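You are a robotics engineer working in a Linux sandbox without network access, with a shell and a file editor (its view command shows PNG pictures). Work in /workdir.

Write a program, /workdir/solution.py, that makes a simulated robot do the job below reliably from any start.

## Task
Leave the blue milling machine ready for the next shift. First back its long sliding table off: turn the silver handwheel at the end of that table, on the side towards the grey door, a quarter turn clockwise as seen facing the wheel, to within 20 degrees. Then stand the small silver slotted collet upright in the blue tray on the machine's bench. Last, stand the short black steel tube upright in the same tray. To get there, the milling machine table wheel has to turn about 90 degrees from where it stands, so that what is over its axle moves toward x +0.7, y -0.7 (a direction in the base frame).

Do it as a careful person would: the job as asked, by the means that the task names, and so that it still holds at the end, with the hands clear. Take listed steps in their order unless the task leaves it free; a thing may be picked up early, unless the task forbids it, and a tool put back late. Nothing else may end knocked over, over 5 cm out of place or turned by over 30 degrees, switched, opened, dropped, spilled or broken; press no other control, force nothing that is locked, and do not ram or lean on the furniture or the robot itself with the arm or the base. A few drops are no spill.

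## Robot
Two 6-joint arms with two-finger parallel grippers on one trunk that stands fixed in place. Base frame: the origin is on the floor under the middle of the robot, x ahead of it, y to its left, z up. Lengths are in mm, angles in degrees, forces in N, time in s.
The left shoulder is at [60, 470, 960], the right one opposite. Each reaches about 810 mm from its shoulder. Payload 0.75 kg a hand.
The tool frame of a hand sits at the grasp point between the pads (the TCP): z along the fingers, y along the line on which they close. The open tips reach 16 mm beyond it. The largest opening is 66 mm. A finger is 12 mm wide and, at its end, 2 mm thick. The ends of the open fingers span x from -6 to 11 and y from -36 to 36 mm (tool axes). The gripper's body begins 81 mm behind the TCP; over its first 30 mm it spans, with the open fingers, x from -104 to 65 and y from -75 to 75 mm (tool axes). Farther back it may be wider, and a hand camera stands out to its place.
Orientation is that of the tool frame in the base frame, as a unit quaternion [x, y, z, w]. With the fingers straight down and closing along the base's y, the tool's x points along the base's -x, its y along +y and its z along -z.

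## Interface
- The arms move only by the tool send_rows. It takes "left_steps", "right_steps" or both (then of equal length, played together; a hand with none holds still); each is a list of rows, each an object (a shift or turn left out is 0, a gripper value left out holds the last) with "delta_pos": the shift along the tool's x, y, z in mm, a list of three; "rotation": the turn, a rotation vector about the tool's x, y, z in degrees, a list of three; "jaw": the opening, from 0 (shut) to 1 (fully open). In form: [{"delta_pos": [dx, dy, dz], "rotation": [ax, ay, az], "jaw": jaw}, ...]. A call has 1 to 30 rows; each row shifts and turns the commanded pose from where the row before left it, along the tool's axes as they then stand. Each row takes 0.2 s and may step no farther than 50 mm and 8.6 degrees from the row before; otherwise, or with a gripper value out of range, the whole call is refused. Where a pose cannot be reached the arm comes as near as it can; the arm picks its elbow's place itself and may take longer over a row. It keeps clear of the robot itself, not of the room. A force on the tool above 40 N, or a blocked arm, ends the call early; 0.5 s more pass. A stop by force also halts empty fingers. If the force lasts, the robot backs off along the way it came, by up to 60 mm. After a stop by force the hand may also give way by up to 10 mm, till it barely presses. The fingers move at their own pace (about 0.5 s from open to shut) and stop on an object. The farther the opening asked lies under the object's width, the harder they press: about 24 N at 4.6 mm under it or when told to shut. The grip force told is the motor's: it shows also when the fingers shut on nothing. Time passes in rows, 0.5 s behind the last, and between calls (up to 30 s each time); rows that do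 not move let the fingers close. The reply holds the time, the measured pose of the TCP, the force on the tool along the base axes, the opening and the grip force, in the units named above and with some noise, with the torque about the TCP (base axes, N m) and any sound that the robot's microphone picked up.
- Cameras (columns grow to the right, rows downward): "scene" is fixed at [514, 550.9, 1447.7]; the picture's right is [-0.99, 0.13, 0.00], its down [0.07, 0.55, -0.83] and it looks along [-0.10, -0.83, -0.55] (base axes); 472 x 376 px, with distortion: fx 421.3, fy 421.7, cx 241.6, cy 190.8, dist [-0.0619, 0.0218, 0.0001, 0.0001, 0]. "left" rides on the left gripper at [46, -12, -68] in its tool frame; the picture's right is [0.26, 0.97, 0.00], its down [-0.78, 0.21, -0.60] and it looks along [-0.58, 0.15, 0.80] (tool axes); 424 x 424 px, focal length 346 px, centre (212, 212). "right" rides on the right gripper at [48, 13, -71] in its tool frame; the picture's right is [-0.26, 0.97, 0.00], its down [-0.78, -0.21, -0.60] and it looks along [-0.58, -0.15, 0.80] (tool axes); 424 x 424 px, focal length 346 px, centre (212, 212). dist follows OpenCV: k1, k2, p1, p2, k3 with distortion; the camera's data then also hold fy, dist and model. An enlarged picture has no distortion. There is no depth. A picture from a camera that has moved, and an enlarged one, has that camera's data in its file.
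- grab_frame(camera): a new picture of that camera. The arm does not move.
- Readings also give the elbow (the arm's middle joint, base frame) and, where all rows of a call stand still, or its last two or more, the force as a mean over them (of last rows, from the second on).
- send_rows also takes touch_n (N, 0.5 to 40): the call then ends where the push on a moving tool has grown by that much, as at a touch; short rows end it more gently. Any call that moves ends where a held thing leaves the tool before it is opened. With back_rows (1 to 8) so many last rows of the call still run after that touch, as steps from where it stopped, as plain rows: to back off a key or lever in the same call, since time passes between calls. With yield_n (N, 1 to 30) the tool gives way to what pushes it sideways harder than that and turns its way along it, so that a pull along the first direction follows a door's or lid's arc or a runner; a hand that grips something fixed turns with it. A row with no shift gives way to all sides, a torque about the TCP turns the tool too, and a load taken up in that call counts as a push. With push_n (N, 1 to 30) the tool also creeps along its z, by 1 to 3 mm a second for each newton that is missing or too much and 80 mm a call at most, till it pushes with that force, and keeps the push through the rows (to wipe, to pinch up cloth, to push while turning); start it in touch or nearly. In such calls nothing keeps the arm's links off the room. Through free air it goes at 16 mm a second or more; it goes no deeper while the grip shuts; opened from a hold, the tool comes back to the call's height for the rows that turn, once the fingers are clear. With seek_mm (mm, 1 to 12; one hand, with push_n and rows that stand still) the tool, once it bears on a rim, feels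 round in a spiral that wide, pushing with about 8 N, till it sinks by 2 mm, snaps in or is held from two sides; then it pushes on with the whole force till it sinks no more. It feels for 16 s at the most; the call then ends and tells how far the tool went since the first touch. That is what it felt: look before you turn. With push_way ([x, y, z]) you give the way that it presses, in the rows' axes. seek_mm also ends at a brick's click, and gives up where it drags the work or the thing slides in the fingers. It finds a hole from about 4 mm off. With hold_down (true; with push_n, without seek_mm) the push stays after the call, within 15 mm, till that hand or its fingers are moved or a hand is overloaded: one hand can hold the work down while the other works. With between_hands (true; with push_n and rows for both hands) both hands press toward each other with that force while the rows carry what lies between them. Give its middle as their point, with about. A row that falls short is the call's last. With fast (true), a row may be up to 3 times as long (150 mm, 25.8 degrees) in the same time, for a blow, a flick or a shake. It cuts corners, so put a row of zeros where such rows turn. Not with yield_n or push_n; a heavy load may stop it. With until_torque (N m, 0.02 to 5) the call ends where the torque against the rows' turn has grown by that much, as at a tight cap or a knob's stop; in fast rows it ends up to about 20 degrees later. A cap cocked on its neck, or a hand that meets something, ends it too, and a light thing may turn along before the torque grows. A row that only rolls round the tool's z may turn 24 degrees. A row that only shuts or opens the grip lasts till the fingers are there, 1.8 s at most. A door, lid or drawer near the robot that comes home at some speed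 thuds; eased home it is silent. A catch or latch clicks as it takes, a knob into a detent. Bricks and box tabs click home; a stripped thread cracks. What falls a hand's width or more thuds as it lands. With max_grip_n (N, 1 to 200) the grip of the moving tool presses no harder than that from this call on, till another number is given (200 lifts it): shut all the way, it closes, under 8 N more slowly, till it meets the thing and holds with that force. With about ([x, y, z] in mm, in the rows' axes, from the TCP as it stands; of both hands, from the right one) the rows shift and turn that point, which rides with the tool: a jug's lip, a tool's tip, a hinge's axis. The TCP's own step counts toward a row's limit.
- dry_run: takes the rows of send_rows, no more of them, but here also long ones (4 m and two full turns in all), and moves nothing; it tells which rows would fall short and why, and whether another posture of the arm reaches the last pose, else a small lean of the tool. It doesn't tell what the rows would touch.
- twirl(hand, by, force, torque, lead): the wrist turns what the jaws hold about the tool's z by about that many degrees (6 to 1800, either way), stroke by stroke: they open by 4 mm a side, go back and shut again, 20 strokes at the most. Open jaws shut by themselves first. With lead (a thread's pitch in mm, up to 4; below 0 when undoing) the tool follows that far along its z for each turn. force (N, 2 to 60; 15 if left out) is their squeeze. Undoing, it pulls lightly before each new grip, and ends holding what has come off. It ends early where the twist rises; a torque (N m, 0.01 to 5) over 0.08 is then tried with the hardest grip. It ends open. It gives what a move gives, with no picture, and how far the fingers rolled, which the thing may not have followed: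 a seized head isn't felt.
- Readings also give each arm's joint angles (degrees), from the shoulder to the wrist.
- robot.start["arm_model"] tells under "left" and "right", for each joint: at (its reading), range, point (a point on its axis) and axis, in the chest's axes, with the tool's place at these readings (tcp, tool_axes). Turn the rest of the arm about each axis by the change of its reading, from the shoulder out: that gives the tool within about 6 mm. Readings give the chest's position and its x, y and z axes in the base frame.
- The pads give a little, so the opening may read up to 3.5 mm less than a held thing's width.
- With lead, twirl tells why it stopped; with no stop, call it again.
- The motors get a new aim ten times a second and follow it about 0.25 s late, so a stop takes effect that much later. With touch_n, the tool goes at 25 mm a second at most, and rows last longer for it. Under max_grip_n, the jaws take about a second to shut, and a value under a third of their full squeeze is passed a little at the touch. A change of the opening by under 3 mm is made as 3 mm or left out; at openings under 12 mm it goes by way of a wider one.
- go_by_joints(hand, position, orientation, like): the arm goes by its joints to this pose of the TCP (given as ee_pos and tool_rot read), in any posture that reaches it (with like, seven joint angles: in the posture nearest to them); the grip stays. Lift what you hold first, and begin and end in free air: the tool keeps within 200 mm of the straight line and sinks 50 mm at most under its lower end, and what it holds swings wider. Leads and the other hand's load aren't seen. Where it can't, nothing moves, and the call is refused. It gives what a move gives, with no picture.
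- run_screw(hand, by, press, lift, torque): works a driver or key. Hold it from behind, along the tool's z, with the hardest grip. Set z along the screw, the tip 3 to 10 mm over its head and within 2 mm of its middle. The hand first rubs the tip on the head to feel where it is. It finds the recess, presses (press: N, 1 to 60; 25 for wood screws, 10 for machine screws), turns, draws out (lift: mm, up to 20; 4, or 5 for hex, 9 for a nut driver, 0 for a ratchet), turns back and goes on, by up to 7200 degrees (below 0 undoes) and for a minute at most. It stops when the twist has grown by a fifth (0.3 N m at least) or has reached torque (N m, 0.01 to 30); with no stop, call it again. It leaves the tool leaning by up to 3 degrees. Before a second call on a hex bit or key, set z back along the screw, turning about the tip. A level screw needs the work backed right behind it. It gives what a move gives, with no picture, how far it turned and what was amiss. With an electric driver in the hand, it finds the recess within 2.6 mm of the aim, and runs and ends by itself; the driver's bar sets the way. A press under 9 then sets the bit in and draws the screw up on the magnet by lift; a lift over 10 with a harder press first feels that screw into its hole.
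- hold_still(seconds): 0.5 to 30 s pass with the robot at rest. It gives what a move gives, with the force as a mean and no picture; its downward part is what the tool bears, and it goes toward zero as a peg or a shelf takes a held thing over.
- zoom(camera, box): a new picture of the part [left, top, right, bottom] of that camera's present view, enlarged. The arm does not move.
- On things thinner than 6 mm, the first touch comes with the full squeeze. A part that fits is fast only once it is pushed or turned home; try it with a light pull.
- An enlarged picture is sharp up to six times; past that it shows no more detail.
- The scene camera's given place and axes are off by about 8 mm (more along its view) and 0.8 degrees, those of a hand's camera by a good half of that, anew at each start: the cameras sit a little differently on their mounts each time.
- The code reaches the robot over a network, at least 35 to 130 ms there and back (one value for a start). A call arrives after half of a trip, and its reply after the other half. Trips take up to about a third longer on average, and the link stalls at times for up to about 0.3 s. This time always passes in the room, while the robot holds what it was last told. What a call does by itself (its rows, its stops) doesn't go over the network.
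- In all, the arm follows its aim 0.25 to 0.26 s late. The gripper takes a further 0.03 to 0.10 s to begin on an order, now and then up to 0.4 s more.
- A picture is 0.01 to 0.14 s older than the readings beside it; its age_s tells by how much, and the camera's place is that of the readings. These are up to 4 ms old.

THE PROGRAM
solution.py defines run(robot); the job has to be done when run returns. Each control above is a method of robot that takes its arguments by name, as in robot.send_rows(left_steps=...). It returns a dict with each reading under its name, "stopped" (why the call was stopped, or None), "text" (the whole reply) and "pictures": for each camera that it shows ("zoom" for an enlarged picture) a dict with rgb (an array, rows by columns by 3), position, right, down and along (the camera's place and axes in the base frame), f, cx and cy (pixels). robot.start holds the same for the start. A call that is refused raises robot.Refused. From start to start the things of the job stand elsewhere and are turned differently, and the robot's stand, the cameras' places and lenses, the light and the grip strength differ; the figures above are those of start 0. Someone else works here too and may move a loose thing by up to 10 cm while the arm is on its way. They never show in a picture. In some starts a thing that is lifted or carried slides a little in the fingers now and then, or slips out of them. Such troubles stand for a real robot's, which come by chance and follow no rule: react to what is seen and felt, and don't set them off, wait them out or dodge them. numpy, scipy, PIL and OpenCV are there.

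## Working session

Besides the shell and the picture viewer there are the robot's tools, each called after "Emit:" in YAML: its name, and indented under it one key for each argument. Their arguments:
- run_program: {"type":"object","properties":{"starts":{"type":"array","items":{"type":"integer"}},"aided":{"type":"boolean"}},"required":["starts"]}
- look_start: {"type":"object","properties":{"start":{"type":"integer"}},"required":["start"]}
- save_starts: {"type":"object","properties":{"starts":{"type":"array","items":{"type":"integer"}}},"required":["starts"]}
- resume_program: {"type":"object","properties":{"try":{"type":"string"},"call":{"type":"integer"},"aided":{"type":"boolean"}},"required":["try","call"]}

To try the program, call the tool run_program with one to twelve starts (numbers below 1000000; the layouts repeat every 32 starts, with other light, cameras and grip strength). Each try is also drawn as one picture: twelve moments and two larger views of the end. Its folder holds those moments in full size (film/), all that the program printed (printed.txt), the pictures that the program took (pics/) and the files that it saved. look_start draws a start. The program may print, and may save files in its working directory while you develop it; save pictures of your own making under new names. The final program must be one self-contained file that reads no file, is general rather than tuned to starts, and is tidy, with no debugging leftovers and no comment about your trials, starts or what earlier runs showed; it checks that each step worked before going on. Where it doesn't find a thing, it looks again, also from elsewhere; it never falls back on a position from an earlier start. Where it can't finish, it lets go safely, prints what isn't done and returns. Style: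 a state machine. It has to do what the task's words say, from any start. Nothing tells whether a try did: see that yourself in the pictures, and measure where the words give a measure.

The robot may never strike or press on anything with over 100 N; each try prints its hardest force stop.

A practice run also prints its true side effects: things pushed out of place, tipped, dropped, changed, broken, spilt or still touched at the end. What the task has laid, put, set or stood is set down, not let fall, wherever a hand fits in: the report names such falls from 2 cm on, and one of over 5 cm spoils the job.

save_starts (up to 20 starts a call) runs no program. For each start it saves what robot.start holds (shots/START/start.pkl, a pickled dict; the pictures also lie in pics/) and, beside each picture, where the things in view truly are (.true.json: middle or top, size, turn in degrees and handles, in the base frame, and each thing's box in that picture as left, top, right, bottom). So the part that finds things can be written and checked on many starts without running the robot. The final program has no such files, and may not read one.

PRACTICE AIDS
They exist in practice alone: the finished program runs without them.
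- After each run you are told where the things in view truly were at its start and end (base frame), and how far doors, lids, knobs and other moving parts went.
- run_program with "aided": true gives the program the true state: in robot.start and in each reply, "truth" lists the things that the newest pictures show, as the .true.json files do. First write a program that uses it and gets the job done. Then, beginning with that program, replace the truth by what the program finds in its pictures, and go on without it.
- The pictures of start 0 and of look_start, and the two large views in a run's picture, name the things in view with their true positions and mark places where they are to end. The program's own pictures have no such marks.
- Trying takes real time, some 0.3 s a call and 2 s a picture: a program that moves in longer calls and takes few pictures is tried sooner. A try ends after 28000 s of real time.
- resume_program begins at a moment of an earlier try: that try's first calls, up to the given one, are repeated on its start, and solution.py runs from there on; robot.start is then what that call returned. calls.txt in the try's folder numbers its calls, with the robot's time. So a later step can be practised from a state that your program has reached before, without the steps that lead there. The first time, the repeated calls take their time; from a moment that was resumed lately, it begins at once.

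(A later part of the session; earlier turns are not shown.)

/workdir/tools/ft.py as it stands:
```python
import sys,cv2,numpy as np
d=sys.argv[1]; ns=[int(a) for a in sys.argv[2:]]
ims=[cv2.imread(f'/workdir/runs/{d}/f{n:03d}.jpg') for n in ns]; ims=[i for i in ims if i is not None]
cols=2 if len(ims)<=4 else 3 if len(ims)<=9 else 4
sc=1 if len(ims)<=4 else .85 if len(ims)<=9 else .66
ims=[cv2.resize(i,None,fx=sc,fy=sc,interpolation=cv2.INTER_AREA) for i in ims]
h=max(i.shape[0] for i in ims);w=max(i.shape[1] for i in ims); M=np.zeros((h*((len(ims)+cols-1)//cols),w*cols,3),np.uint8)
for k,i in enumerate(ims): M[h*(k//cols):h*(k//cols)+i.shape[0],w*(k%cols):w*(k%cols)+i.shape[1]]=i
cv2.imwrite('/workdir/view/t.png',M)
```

```bash
cd /workdir/runs/028_start121; awk '/^SURVEY/{c++} c>=2 {print} /#31 /{exit}' log.txt | cut -c1-210 | head -60; python /workdir/tools/ft.py 028_start121 24 25 26 27 28 29
```

```text
SURVEY cpu 22 err [ 6.8 -0.6  0.5] [0.9 0.6 0.5]
      t 129.0 r 18 at [ 231.2 -332.8 1105.4] q [ 38. 105.  95.   0.  97.  -1.] lead [-0.1  1.   0.6 -0.3 -0.  -0.3] F [8. 8. 9.] 66.1 0.1 [92.6] 
    #18 search tray_edges 0.72/1.00 (array([ 572.3, -147.8,  849.6]), array([-0.,  0.,  1.]))
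    #19 search collet_edges 0.36/1.00 (array([289.8, -24.2, 867.1]), array([0., 0., 1.]))
    #20 search tube_edges 0.70/1.00 (array([311.1, -34.4, 879.7]), array([ 0., -0.,  1.]))
    #21 search collet_edges 0.29/0.48 (array([315.3, -41.5, 867.1]), array([ 0., -0.,  1.]))
    #22 search collet_edges 0.70/1.00 (array([277.6, -85.6, 862.5]), array([0.8, 0.6, 0.1]))
    #23 track collet_edges 0.70/1.00 at [278.  -85.8 862.7] moved [ 0.4 -0.2  0.2] [47.6 33.1  3.7] hand [-0.  0.  0.] [0. 0. 0.]
    #24 track collet_edges 0.52/1.00 at [279.1 -84.9 862.7] moved [1.5 0.7 0.3] [-0.8  0.2  1. ] hand [-0.  0.  0.] [0. 0. 0.]
PLAN cpu 27 err [ 6.8 -0.6  0.5] [0.9 0.6 0.5]
  plan 37.8 right lean 5 [[59.  50.  75.3  2.  68.6 23.1]] [[  17.7   41.6   96.3  118.6   60.3 -149.4]]
APPROACH cpu 29 err [ 6.8 -0.6  0.5] [0.9 0.6 0.5]
      t 139.9 r 17 at [247.1 -80.  968.1] q [64. 63. 75. -1. 77. 63.] lead [-0.2 -0.5 -0.1  0.2 -0.5 -0. ] F [ -7. -15.  -3.] 66.1 0.0 [92.6] 
    #25 track collet_edges 0.57/1.00 at [270.5 -78.9 862.1] moved [-7.   6.6  0. ] [7.4 0.9 1.9] hand [ 0.8 -0.8  1.7] [-0.4  0.5 -0.3]
GRASP cpu 29 err [ 5.9 -1.5 -1.2] [1.3 1.1 0.8]
      t 142.8 r 9 at [276.9 -71.7 933.7] q [61. 56. 71. -0. 75. 25.] lead [-0.2 -0.2 -0.1  0.2 -0.2 -0.4] F [ -8. -15.  -2.] 66.1 0.0 [92.6] 
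      t 144.2 r 3 at [277.1 -71.4 933.8] q [61. 56. 71. -0. 75. 25.] lead [-0.2 -0.2 -0.1  0.3 -0.1 -0.4] F [ -8. -15.  -2.] 37.1 0.0 [92.6] 
    #26 track collet_edges 0.65/1.00 at [273.6 -81.2 862.1] moved [ 3.1 -2.2  0. ] [-0.5  0.3 -0.6] hand [-1.   0.7 -2.8] [0.4 0.2 0.1]
      t 146.1 r 5 at [279.5 -74.7 899.1] q [61. 54. 74. -0. 70. 25.] lead [-0.2 -0.2  0.8  0.1 -0.2 -0.4] F [2. 3. 6.] 37.1 0.1 [92.6] 
    #27 track collet_edges 0.67/1.00 at [273.8 -81.2 862.1] moved [ 0.1 -0.   0. ] [-2.5  1.3 -0.4] hand [-0.5  0.  -0.7] [ 0.5 -0.4  0.1]
      t 148.0 r 5 at [279.3 -78.1 867.6] q [60. 50. 75.  1. 70. 24.] lead [-0.3 -0.4  0.4  0.4 -0.4 -0.5] F [-3. -5.  5.] 37.1 0.0 [92.6] 
    #28 track collet_edges 0.62/1.00 at [273.9 -81.3 862.1] moved [ 0.2 -0.1  0. ] [-2.8  0.7 -0.7] hand [-0.7  0.4 -0.6] [ 0.5 -0.3  0.1]
      t 149.8 r 3 at [278.5 -77.5 866.5] q [60. 50. 75.  1. 69. 25.] lead [-0.3 -0.4  0.4  0.4 -0.4 -0.5] F [ -7. -11.   2.] 22.0 22.5 [92.6] 
      t 151.8 r 7 at [281.3 -80.2 907.8] q [60. 53. 71.  0. 76. 24.] lead [ 0.1  1.9 -0.2  0.4  0.1  0.1] F [ 0.  1. -9.] 22.0 22.3 [92.6] 
CARRY cpu 30 err [7.  0.9 2.8] [ 0.4 -0.2  0.5]
    #29 track collet_edges 0.66/0.71 at [277.  -83.4 902.4] moved [ 0.3  0.2 -0.2] [3.1 0.9 1.1] hand [ 0.  0. -0.] [0. 0. 0.]
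  SETBACK the collet cannot be set down from this grip
RECOVER cpu 30 err [7.  0.9 2.8] [ 0.4 -0.2  0.5]
      t 154.0 r 5 at [286.  -79.9 938.5] q [60. 54. 67. -1. 81. 25.] lead [ 0.1  1.9 -0.3  0.1  0.2  0. ] F [  0.  -0. -11.] 22.0 21.0 [92.6] 
SURVEY cpu 30 err [7.  0.9 2.8] [ 0.4 -0.2  0.5]
    #30 search tray_edges 0.70/1.00 (array([ 568.6, -143.3,  849.7]), array([-0.,  0.,  1.]))
CARRY cpu 33 err [7.  0.9 2.8] [ 0.4 -0.2  0.5]
    #31 track collet_edges 0.65/0.72 at [282.2 -82.7 933.9] moved [ 0.5 -0.  -0.4] [ 1.9 -0.   1.2] hand [ 0.  0. -0.] [0. 0. 0.]
```

View /workdir/view/t.png

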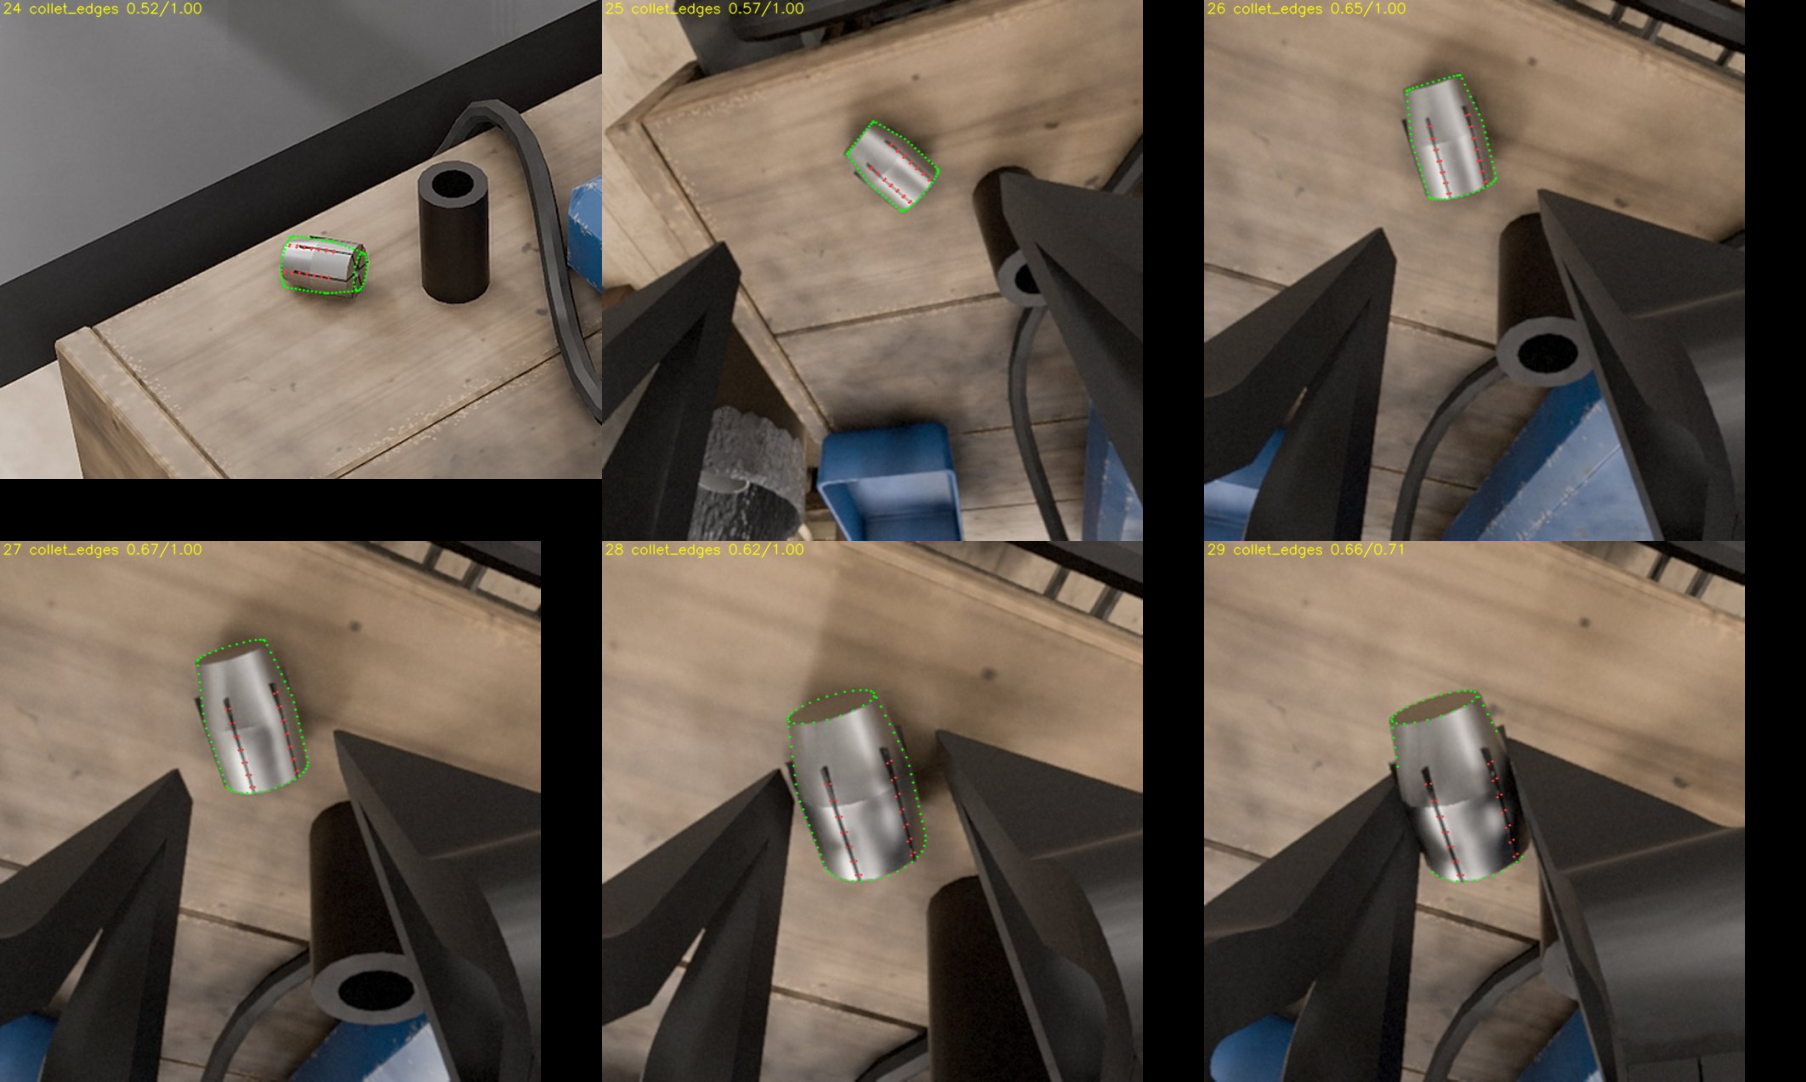

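```bash
cd /workdir/dev; cat t20.py; cat t21.py | head -30; cd /workdir/runs/028_start122; awk '/hook|^SURVEY/{c++} c>=2 {print}' log.txt | grep -v '^      t' | grep -v 'search' | cut -c1-190 | sed -n 1,75p
```

```text
# Monte-Carlo of planning for lying things
from t8 import *
def case(a):
    s,k=a; rng=np.random.default_rng(s*10+k); room,R,L=setup(s); room.crank=-214.6
    th=(COLLET,TUBE)[k%2]; where=('bench','tray')[k//2%2]
    if th is TUBE:
        p=plan_move(room,COLLET,*tray_targets(room,COLLET)); room.things[COLLET]=p.place@p.grip
    for _ in range(500):
        if where=='bench': foot=np.r_[room.things[th][:2,3]+rng.normal(0,25,2),BENCH_Z]
        else: foot=place(room.tray,[rng.uniform(-60,60),rng.uniform(-35,35),TRAY_FLOOR])
        f=lying(th,foot,rng.uniform(0,360)); core=place(f,np.linspace(-th.height/2,th.height/2,5)[:,None]*UP)
        m=place(inverse(room.mill),core)
        if (room.distance(core,[th])[1:-1]>th.radius).all() and room.distance(core,[th]).min()>2 and room.in_tray(foot)==(where=='tray') and (m[:,:2]>BENCH[0,:2]).all(): break
    room.things[th]=f; out='%2d %-6s %-5s'%(s,th.name,where); t0=time.time(); ok=False
    for hop in range(3):
        p,direct=plan_job(room,th)
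        if p is None: out+=' NONE'; break
        end=p.place@p.grip; a=p.arm
        out+=' | %.0f %s lean%.0f pitch%.0f roll%.0f cl%.0f->%s'%(p.cost,a.side[0],angle_between(-p.grip[:3,2],UP),angle_between(-p.pick[:3,2],UP),abs(90-angle_between(p.pick[:3,1],UP)),room.clearance(a,a.joints(p.pick),approach_opening(th,room.things[th]),leave_out=[th])[0],('TRAY' if end[2,2]>0 else 'FLIPPED') if direct else 'lie' if on_its_side(end) else 'stand')
        room.things[th]=end
        if direct: ok=True; break
    return ok,th.name,where,out+' t%.0f'%(time.time()-t0)
def plan_job(room,th):
    p=plan_move(room,th,*all_targets(room,th,8 if on_its_side(room.things[th]) else 50))
    return p,p is not None and room.in_tray((p.place@p.grip)[:3,3])
if __name__=='__main__':
    import multiprocessing as mp, collections
    C=collections.Counter()
    with mp.get_context('fork').Pool(2) as p:
        for ok,n,w,o in p.imap(case,[(s,k) for s in range(0,32) for k in (1,5)]): print(o,flush=True); C[n,w,ok]+=1
    print(sorted(C.items()))
from t8 import *
def one(s):
    room,R,L=setup(s); out='%d'%s
    for k in range(2):
        arm,hold=plan_stroke(room,room.arms,room.crank-45); out+=' %s%s'%(arm.side[0],arm.joints(hold)[0,2:5]); room.crank-=45
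    for th in (COLLET,TUBE):
        assert room.has_place_for(room.things[th],[th]); out+=' d%.0f'%room.distance(room.things[th][:3,3],[th])
        p=plan_move(room,th,*all_targets(room,th,50)); out+=' %s %.1f'%(p.arm.side[0],p.cost); room.things[th]=p.place@p.grip
    return out+' tray d%.0f off%.0f'%(room.distance(room.tray[:3,3],['tray',COLLET,TUBE]),room.off_bench(room.tray[:3,3]))
import multiprocessing as mp
with mp.get_context('fork').Pool(2) as p:
    for o in p.imap(one,range(32)): print(o,flush=True)
SURVEY cpu 23 err [-6.  -3.7 -6.9] [ 0.3 -2.2  1.8]
    #23 track collet_edges 0.56/1.00 at [ 383.3 -143.8  862.1] moved [-1.   1.4  0.1] [13.5 19.7  0.5] hand [0. 0. 0.] [0. 0. 0.]
    #24 track collet_edges 0.51/1.00 at [ 386.5 -144.9  861.7] moved [ 2.2  0.3 -0.3] [ 5.5  4.6 -2.1] hand [0. 0. 0.] [0. 0. 0.]
PLAN cpu 28 err [-6.  -3.7 -6.9] [ 0.3 -2.2  1.8]
  plan 15.1 right lean 22 [[ 49.5  34.3  50.5  -8.   96.6 -22.3]] [[  22.    47.5   89.    94.5   31.7 -119.8]]
APPROACH cpu 31 err [-6.  -3.7 -6.9] [ 0.3 -2.2  1.8]
    #25 track collet_edges 0.66/1.00 at [ 388.6 -165.3  862.3] moved [  5.2 -21.4   0. ] [-3.7 -2.9  0.5] hand [-0.6  2.6  2.7] [ 1.6  0.3 -0. ]
GRASP cpu 32 err [-4.2 -1.4 -9.2] [-1.2 -1.6  1.6]
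    #26 track collet_edges 0.68/1.00 at [ 388.1 -151.4  862.3] moved [-0.5 13.9  0. ] [-2.1  2.8 -0.7] hand [ 0.2 -4.5 -4.3] [-0.2 -0.7  0.4]
    #27 track collet_edges 0.73/0.95 at [ 388.  -151.1  862.3] moved [-0.1  0.2  0. ] [-2.9  1.5  0. ] hand [ 0.4 -1.   0.6] [ 0.5 -0.4  0.1]
  SETBACK the right hand stays 12 mm from its aim
RECOVER cpu 32 err [-1.4 -3.3 -3.5] [-0.1 -2.2  1.5]
SURVEY cpu 32 err [-1.4 -3.3 -3.5] [-0.1 -2.2  1.5]
    #33 track collet_edges 0.61/1.00 at [ 388.7 -152.4  861.7] moved [-0.1  0.1 -0.2] [ 5.3 14.2  0.4] hand [ 0. -0.  0.] [0. 0. 0.]
    #34 track collet_edges 0.51/1.00 at [ 391.1 -152.5  861.5] moved [ 2.2 -0.1 -0.3] [2.2 5.1 0.7] hand [ 0. -0.  0.] [0. 0. 0.]
PLAN cpu 37 err [-1.4 -3.3 -3.5] [-0.1 -2.2  1.5]
  plan 22.7 right lean 28 [[ 47.9  32.5  48.3  -9.1  98.8 155.1]] [[ 20.3  51.4 101.9  85.7  56.4  44.4]]
APPROACH cpu 39 err [-1.4 -3.3 -3.5] [-0.1 -2.2  1.5]
    #35 track collet_edges 0.65/1.00 at [ 386.2 -166.5  862.1] moved [ -2.7 -14.    0. ] [ 0.3  1.4 -0.2] hand [0.2 1.1 2.9] [ 0.2 -0.5  0.2]
GRASP cpu 40 err [-0.7 -2.1 -6.3] [-0.4 -2.6  1.3]
    #36 track collet_edges 0.74/1.00 at [ 378.1 -159.5  862.1] moved [-8.1  7.   0. ] [-1.2  1.3  0.7] hand [ 1.4 -1.2 -6.3] [ 0.8 -1.3  0.2]
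    #37 track collet_edges 0.72/1.00 at [ 377.9 -159.1  862.1] moved [-0.2  0.4  0. ] [-0.1 -0.1  0.4] hand [ 0.6 -1.5  0.1] [-0.2 -0.1  0. ]
  SETBACK the right hand stays 10 mm from its aim
RECOVER cpu 41 err [0.1 1.  0.1] [-1.5 -1.6  1.6]
SURVEY cpu 41 err [0.1 1.  0.1] [-1.5 -1.6  1.6]
    #43 track collet_edges 0.59/1.00 at [ 377.8 -159.   861.7] moved [-0.2  0.1 -0.1] [ 5.4 14.2  0.2] hand [ 0. -0.  0.] [0. 0. 0.]
    #44 track collet_edges 0.51/1.00 at [ 380.1 -159.2  861.6] moved [ 2.2 -0.1 -0.3] [2.4 5.2 0.7] hand [ 0. -0.  0.] [0. 0. 0.]
PLAN cpu 46 err [0.1 1.  0.1] [-1.5 -1.6  1.6]
  plan 26.3 right lean 29 [[ 52.3  33.2  50.2 -16.5  99.2 -18.2]] [[  20.5   50.3   92.7   97.3   31.7 -123.2]]
APPROACH cpu 50 err [0.1 1.  0.1] [-1.5 -1.6  1.6]
    #45 track collet_edges 0.62/1.00 at [ 379.  -156.1  862.1] moved [1.1 3.  0. ] [11.2 12.7  1. ] hand [-0.1 -0.2  8.5] [-0.8 -0.1  0. ]
GRASP cpu 50 err [ 2.   0.9 -8.2] [-1.6 -0.8  1.6]
    #46 track collet_edges 0.71/0.92 at [ 382.1 -151.6  862.1] moved [3.  4.6 0. ] [12.8 48.6  4.4] hand [-0.3 -0.5 -4.4] [ 1.4 -0.7  0.2]
    #47 track collet_edges 0.69/1.00 at [ 382.1 -151.4  862.1] moved [0.  0.2 0. ] [-3.3  1.3  0.1] hand [-0.1 -0.8 -0.2] [ 0.7 -0.3 -0. ]
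  SETBACK the right hand stays 13 mm from its aim
RECOVER cpu 51 err [ 1.4  0.9 -3.4] [-1.2 -3.2  1.5]
SURVEY cpu 51 err [ 1.4  0.9 -3.4] [-1.2 -3.2  1.5]
    #53 track collet_edges 0.58/1.00 at [ 381.9 -151.2  861.7] moved [-0.2  0.1 -0.1] [ 5.3 14.1  0.4] hand [0. 0. 0.] [0. 0. 0.]
    #54 track collet_edges 0.53/1.00 at [ 384.2 -151.4  861.6] moved [ 2.2 -0.  -0.3] [1.9 4.8 0.3] hand [0. 0. 0.] [0. 0. 0.]
PLAN cpu 57 err [ 1.4  0.9 -3.4] [-1.2 -3.2  1.5]
  plan 27.2 right lean 28 [[ 48.6  34.   49.9  -7.5  98.2 155.9]] [[ 24.3  44.2  86.5 113.   28.6  48.9]]
APPROACH cpu 60 err [ 1.4  0.9 -3.4] [-1.2 -3.2  1.5]
    #55 track collet_edges 0.65/1.00 at [ 384.2 -161.1  862.1] moved [ 2.1 -9.7  0. ] [ 0.4  2.4 -0.2] hand [-0.1  0.6  2.7] [ 0.  -0.3  0.1]
GRASP cpu 60 err [ 2.7  1.4 -5.7] [-1.3 -3.4  1.4]
    #56 track collet_edges 0.76/1.00 at [ 381.1 -157.9  862.1] moved [-3.   3.1  0. ] [-1.5  0.2  0.2] hand [ 0.3 -0.3 -5.8] [ 1.3 -0.6  0. ]
    #57 track collet_edges 0.74/1.00 at [ 381.  -157.5  862.1] moved [-0.2  0.4  0. ] [-0.5 -0.   0.5] hand [ 0.7 -1.8  0.8] [-0.2 -0.1  0. ]
    #58 track collet_edges 0.71/1.00 at [ 380.9 -157.1  862.1] moved [-0.1  0.4  0. ] [-0.1 -0.5  0.5] hand [ 0.4 -1.8  1.5] [-0.2  0.1 -0.1]
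CARRY cpu 62 err [ 1.2  3.7 -0.9] [-1.5 -2.4  1.7]
    #59 track collet_edges 0.74/0.85 at [ 378.9 -156.2  902.6] moved [-3.2 -0.1  0.2] [1.1 2.4 1.8] hand [0. 0. 0.] [0. 0. 0.]
SET_DOWN cpu 62 err [ 1.2  3.7 -0.9] [-1.5 -2.4  1.7]
    #60 track tray_edges 0.59/0.78 at [ 558.  -171.4  850. ] moved [0.3 0.3 0. ] [ 0.   0.  -0.1] hand [0. 0. 0.] [0. 0. 0.]
    #61 track tray_edges 0.60/0.26 at [ 547.9 -161.5  850. ] moved [-9.9 10.2  0. ] [0. 0. 0.] hand [ 1.1 -1.1  0.8] [-0.  -0.4 -0.9]
    #62 track collet_edges 0.79/0.84 at [ 563.5 -142.9  918.4] moved [-1.  -0.9  1.6] [3.7 0.7 4. ] hand [-0. -0.  0.] [0. 0. 0.]
    #63 track tray_edges 0.67/0.28 at [ 548.7 -159.2  850. ] moved [0.8 2.3 0. ] [0. 0. 0.] hand [-2.5 -7.3  6.5] [ 0.8 -0.9 -0.6]
    #64 track collet_edges 0.82/0.85 at [ 553.5 -138.5  905.7] moved [ 0.1 -0.   0. ] [-0.1 -0.2 -0.3] hand [-0. -0.  0.] [0. 0. 0.]
    #65 track tray_edges 0.64/0.13 at [ 548.6 -159.   850. ] moved [-0.1  0.2  0. ] [0. 0. 0.] hand [ 0.4 -1.4  0.1] [-0.1 -0.4  1.1]
    #66 track collet_edges 0.81/0.84 at [ 557.9 -134.   882.9] moved [ 0.1 -0.1  0.1] [ 0.1 -0.4 -0.2] hand [-0. -0.  0.] [0. 0. 0.]
  SETBACK the collet does not come to rest
RECOVER cpu 64 err [  2.8   7.7 -12.4] [-2.5 -0.8  0.9]
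SURVEY cpu 64 err [  2.8   7.7 -12.4] [-2.5 -0.8  0.9]
CARRY cpu 66 err [  2.8   7.7 -12.4] [-2.5 -0.8  0.9]
    #68 track collet_edges 0.78/0.79 at [ 567.8 -139.8  932. ] moved [-1.3 -2.3  1.8] [-2.9 -0.1 -0.8] hand [-0. -0.  0.] [0. 0. 0.]
SET_DOWN cpu 67 err [  2.8   7.7 -12.4] [-2.5 -0.8  0.9]
    #69 track tray_edges 0.73/1.00 at [ 547.7 -167.   850. ] moved [ 0.1 -0.3 -0. ] [0.  0.  0.1] hand [ 0. -0.  0.] [0. 0. 0.]
    #70 track tray_edges none
    #71 track collet_edges 0.79/0.80 at [ 393.1 -155.   926.8] moved [-0.1 -1.2  0.9] [-1.9  0.  -0.6] hand [-0. -0.  0.] [0. 0. 0.]
    #72 track collet_edges 0.66/0.72 at [ 391.6 -151.1  927.5] moved [-1.7  2.7  1.6] [ 0.4  0.7 -0.7] hand [ 0. -0.  0.] [0. 0. 0.]
    #73 track tray_edges none
    #74 track collet_edges 0.77/0.80 at [ 397.  -152.1  896.6] moved [-0.1 -1.   0.6] [-1.9 -0.1 -0.7] hand [-0. -0.  0.] [0. 0. 0.]
    #75 track collet_edges 0.68/0.70 at [ 398.2 -152.7  896.4] moved [ 1.1 -1.7  0.4] [-0.3  1.5 -0.8] hand [ 0. -0.  0.] [0. 0. 0.]
    #76 track tray_edges none
    #77 track collet_edges 0.75/0.79 at [ 398.3 -151.6  875.2] moved [-0.  -0.8  0.5] [-1.3 -0.3 -0.7] hand [-0. -0.  0.] [0. 0. 0.]
RELEASE cpu 69 err [  5.1   7.  -12.5] [-2.5 -0.8  0.9]
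    #78 track tray_edges none
    #79 track collet_edges 0.74/0.83 at [ 399.1 -150.7  871.5] moved [-0.4 -0.2  0. ] [-0.6  0.7  0.1] hand [-0. -0.  0.] [0. 0. 0.]
```

```bash
cd /workdir/runs/028_start122; awk '/#60 track/{c=1} c {print} /#68 /{exit}' log.txt | cut -c1-170; python /workdir/tools/ft.py 028_start122 60 61 63 65 66 68
```

```text
    #60 track tray_edges 0.59/0.78 at [ 558.  -171.4  850. ] moved [0.3 0.3 0. ] [ 0.   0.  -0.1] hand [0. 0. 0.] [0. 0. 0.]
    #61 track tray_edges 0.60/0.26 at [ 547.9 -161.5  850. ] moved [-9.9 10.2  0. ] [0. 0. 0.] hand [ 1.1 -1.1  0.8] [-0.  -0.4 -0.9]
    #62 track collet_edges 0.79/0.84 at [ 563.5 -142.9  918.4] moved [-1.  -0.9  1.6] [3.7 0.7 4. ] hand [-0. -0.  0.] [0. 0. 0.]
      t 269.8 r 4 at [ 550.1 -139.2  908.1] q [25. 49. 86. 90. 30. 68.] lead [ 0.2 -0.8  0.3  0.5 -0.3 -0.8] F [-1. -2.  3.] 21.5 27.8 [92.9] 
      t 270.8 r 2 at [ 553.1 -140.9  910.9] q [24. 49. 85. 89. 30. 68.] lead [ 0.1  0.9  0.   0.7 -0.2 -0.7] F [-7. -1. -5.] 21.5 27.7 [92.9] 
    #63 track tray_edges 0.67/0.28 at [ 548.7 -159.2  850. ] moved [0.8 2.3 0. ] [0. 0. 0.] hand [-2.5 -7.3  6.5] [ 0.8 -0.9 -0.6]
    #64 track collet_edges 0.82/0.85 at [ 553.5 -138.5  905.7] moved [ 0.1 -0.   0. ] [-0.1 -0.2 -0.3] hand [-0. -0.  0.] [0. 0. 0.]
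      t 272.8 r 5 at [ 553.4 -142.5  894.9] q [25. 45. 84. 90. 29. 68.] lead [ 0.8 -1.6 -0.6  1.2 -0.2 -2.1] F [-20. -15.  11.] 21.5 28.1 [92.9] 
      t 273.9 r 2 at [ 555.1 -143.5  895.4] q [25. 45. 84. 91. 29. 67.] lead [ 1.3 -2.1 -0.9  0.8  0.3 -2. ] F [ 2. -1. -1.] 21.5 28.2 [92.9] ['stopped in row 2 (right ha
      t 274.9 r 2 at [ 553.7 -142.   895.7] q [25. 45. 84. 91. 29. 66.] lead [ 1.1 -2.1 -1.  -0.1  0.2 -0.8] F [-23. -20.  20.] 21.5 27.6 [92.9] 
      t 275.8 r 2 at [ 554.8 -142.   894.8] q [25. 45. 83. 90. 30. 67.] lead [ 1.5 -2.4 -0.9  1.   0.2 -1. ] F [2. 0. 0.] 21.5 28.3 [92.9] ['stopped in row 2 (right hand)
    #65 track tray_edges 0.64/0.13 at [ 548.6 -159.   850. ] moved [-0.1  0.2  0. ] [0. 0. 0.] hand [ 0.4 -1.4  0.1] [-0.1 -0.4  1.1]
    #66 track collet_edges 0.81/0.84 at [ 557.9 -134.   882.9] moved [ 0.1 -0.1  0.1] [ 0.1 -0.4 -0.2] hand [-0. -0.  0.] [0. 0. 0.]
      t 277.6 r 5 at [ 560.2 -146.5  896.1] q [25. 45. 83. 93. 28. 65.] lead [ 2.1 -3.3  0.2  1.9 -0.1 -1.7] F [1. 0. 0.] 21.5 28.3 [92.9] ['stopped in row 5 (right hand)
      t 279.4 r 7 at [ 561.1 -146.9  897.2] q [25. 45. 83. 94. 28. 64.] lead [ 2.1 -3.9  0.1  1.5  0.6 -1.2] F [ 1. -1.  0.] 21.5 28.2 [92.9] ['stopped in row 7 (right ha
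      t 281.1 r 8 at [ 562.2 -147.2  898.1] q [25. 45. 84. 96. 28. 62.] lead [ 2.2 -4.3 -0.6  1.2  0.5 -0.8] F [2. 1. 0.] 21.5 27.6 [92.9] ['stopped in row 6 (right hand)
      t 283.4 r 9 at [ 562.2 -146.9  886.3] q [25. 44. 83. 97. 28. 60.] lead [ 2.1 -3.4 -0.7  1.3  0.5  0.6] F [ 4.  2. -0.] 20.7 28.5 [92.9] ['stopped in row 9 (right ha
      t 285.6 r 8 at [ 563.7 -147.8  885.6] q [25. 44. 84. 99. 28. 58.] lead [ 2.2 -3.7  0.  -0.4  0.7  2.4] F [1. 0. 1.] 20.5 27.7 [92.9] ['stopped in row 8 (right hand)
      t 287.4 r 8 at [ 564.1 -147.1  885.4] q [25. 43. 83. 99. 29. 58.] lead [ 2.3 -4.  -0.6  0.   0.4  1.4] F [3. 1. 1.] 20.5 27.2 [92.9] ['stopped in row 7 (right hand)
      t 289.6 r 9 at [ 565.4 -147.9  885.6] q [ 24.  43.  83. 100.  29.  56.] lead [ 2.4 -4.4  0.3  0.8  0.3  1.5] F [3. 2. 2.] 20.5 27.5 [92.9] ['stopped in row 9 (right
  SETBACK the collet does not come to rest
RECOVER cpu 64 err [  2.8   7.7 -12.4] [-2.5 -0.8  0.9]
      t 291.6 r 7 at [ 565.2 -147.1  940.6] q [25. 49. 82. 86. 28. 71.] lead [ 0.   1.7 -0.5  0.   0.   0.1] F [ 0.  1. -9.] 20.5 28.0 [92.9] 
SURVEY cpu 64 err [  2.8   7.7 -12.4] [-2.5 -0.8  0.9]
    #67 search tray_edges 0.68/0.78 (array([ 547.6, -166.7,  850. ]), array([0., 0., 1.]))
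CARRY cpu 66 err [  2.8   7.7 -12.4] [-2.5 -0.8  0.9]
    #68 track collet_edges 0.78/0.79 at [ 567.8 -139.8  932. ] moved [-1.3 -2.3  1.8] [-2.9 -0.1 -0.8] hand [-0. -0.  0.] [0. 0. 0.]
```

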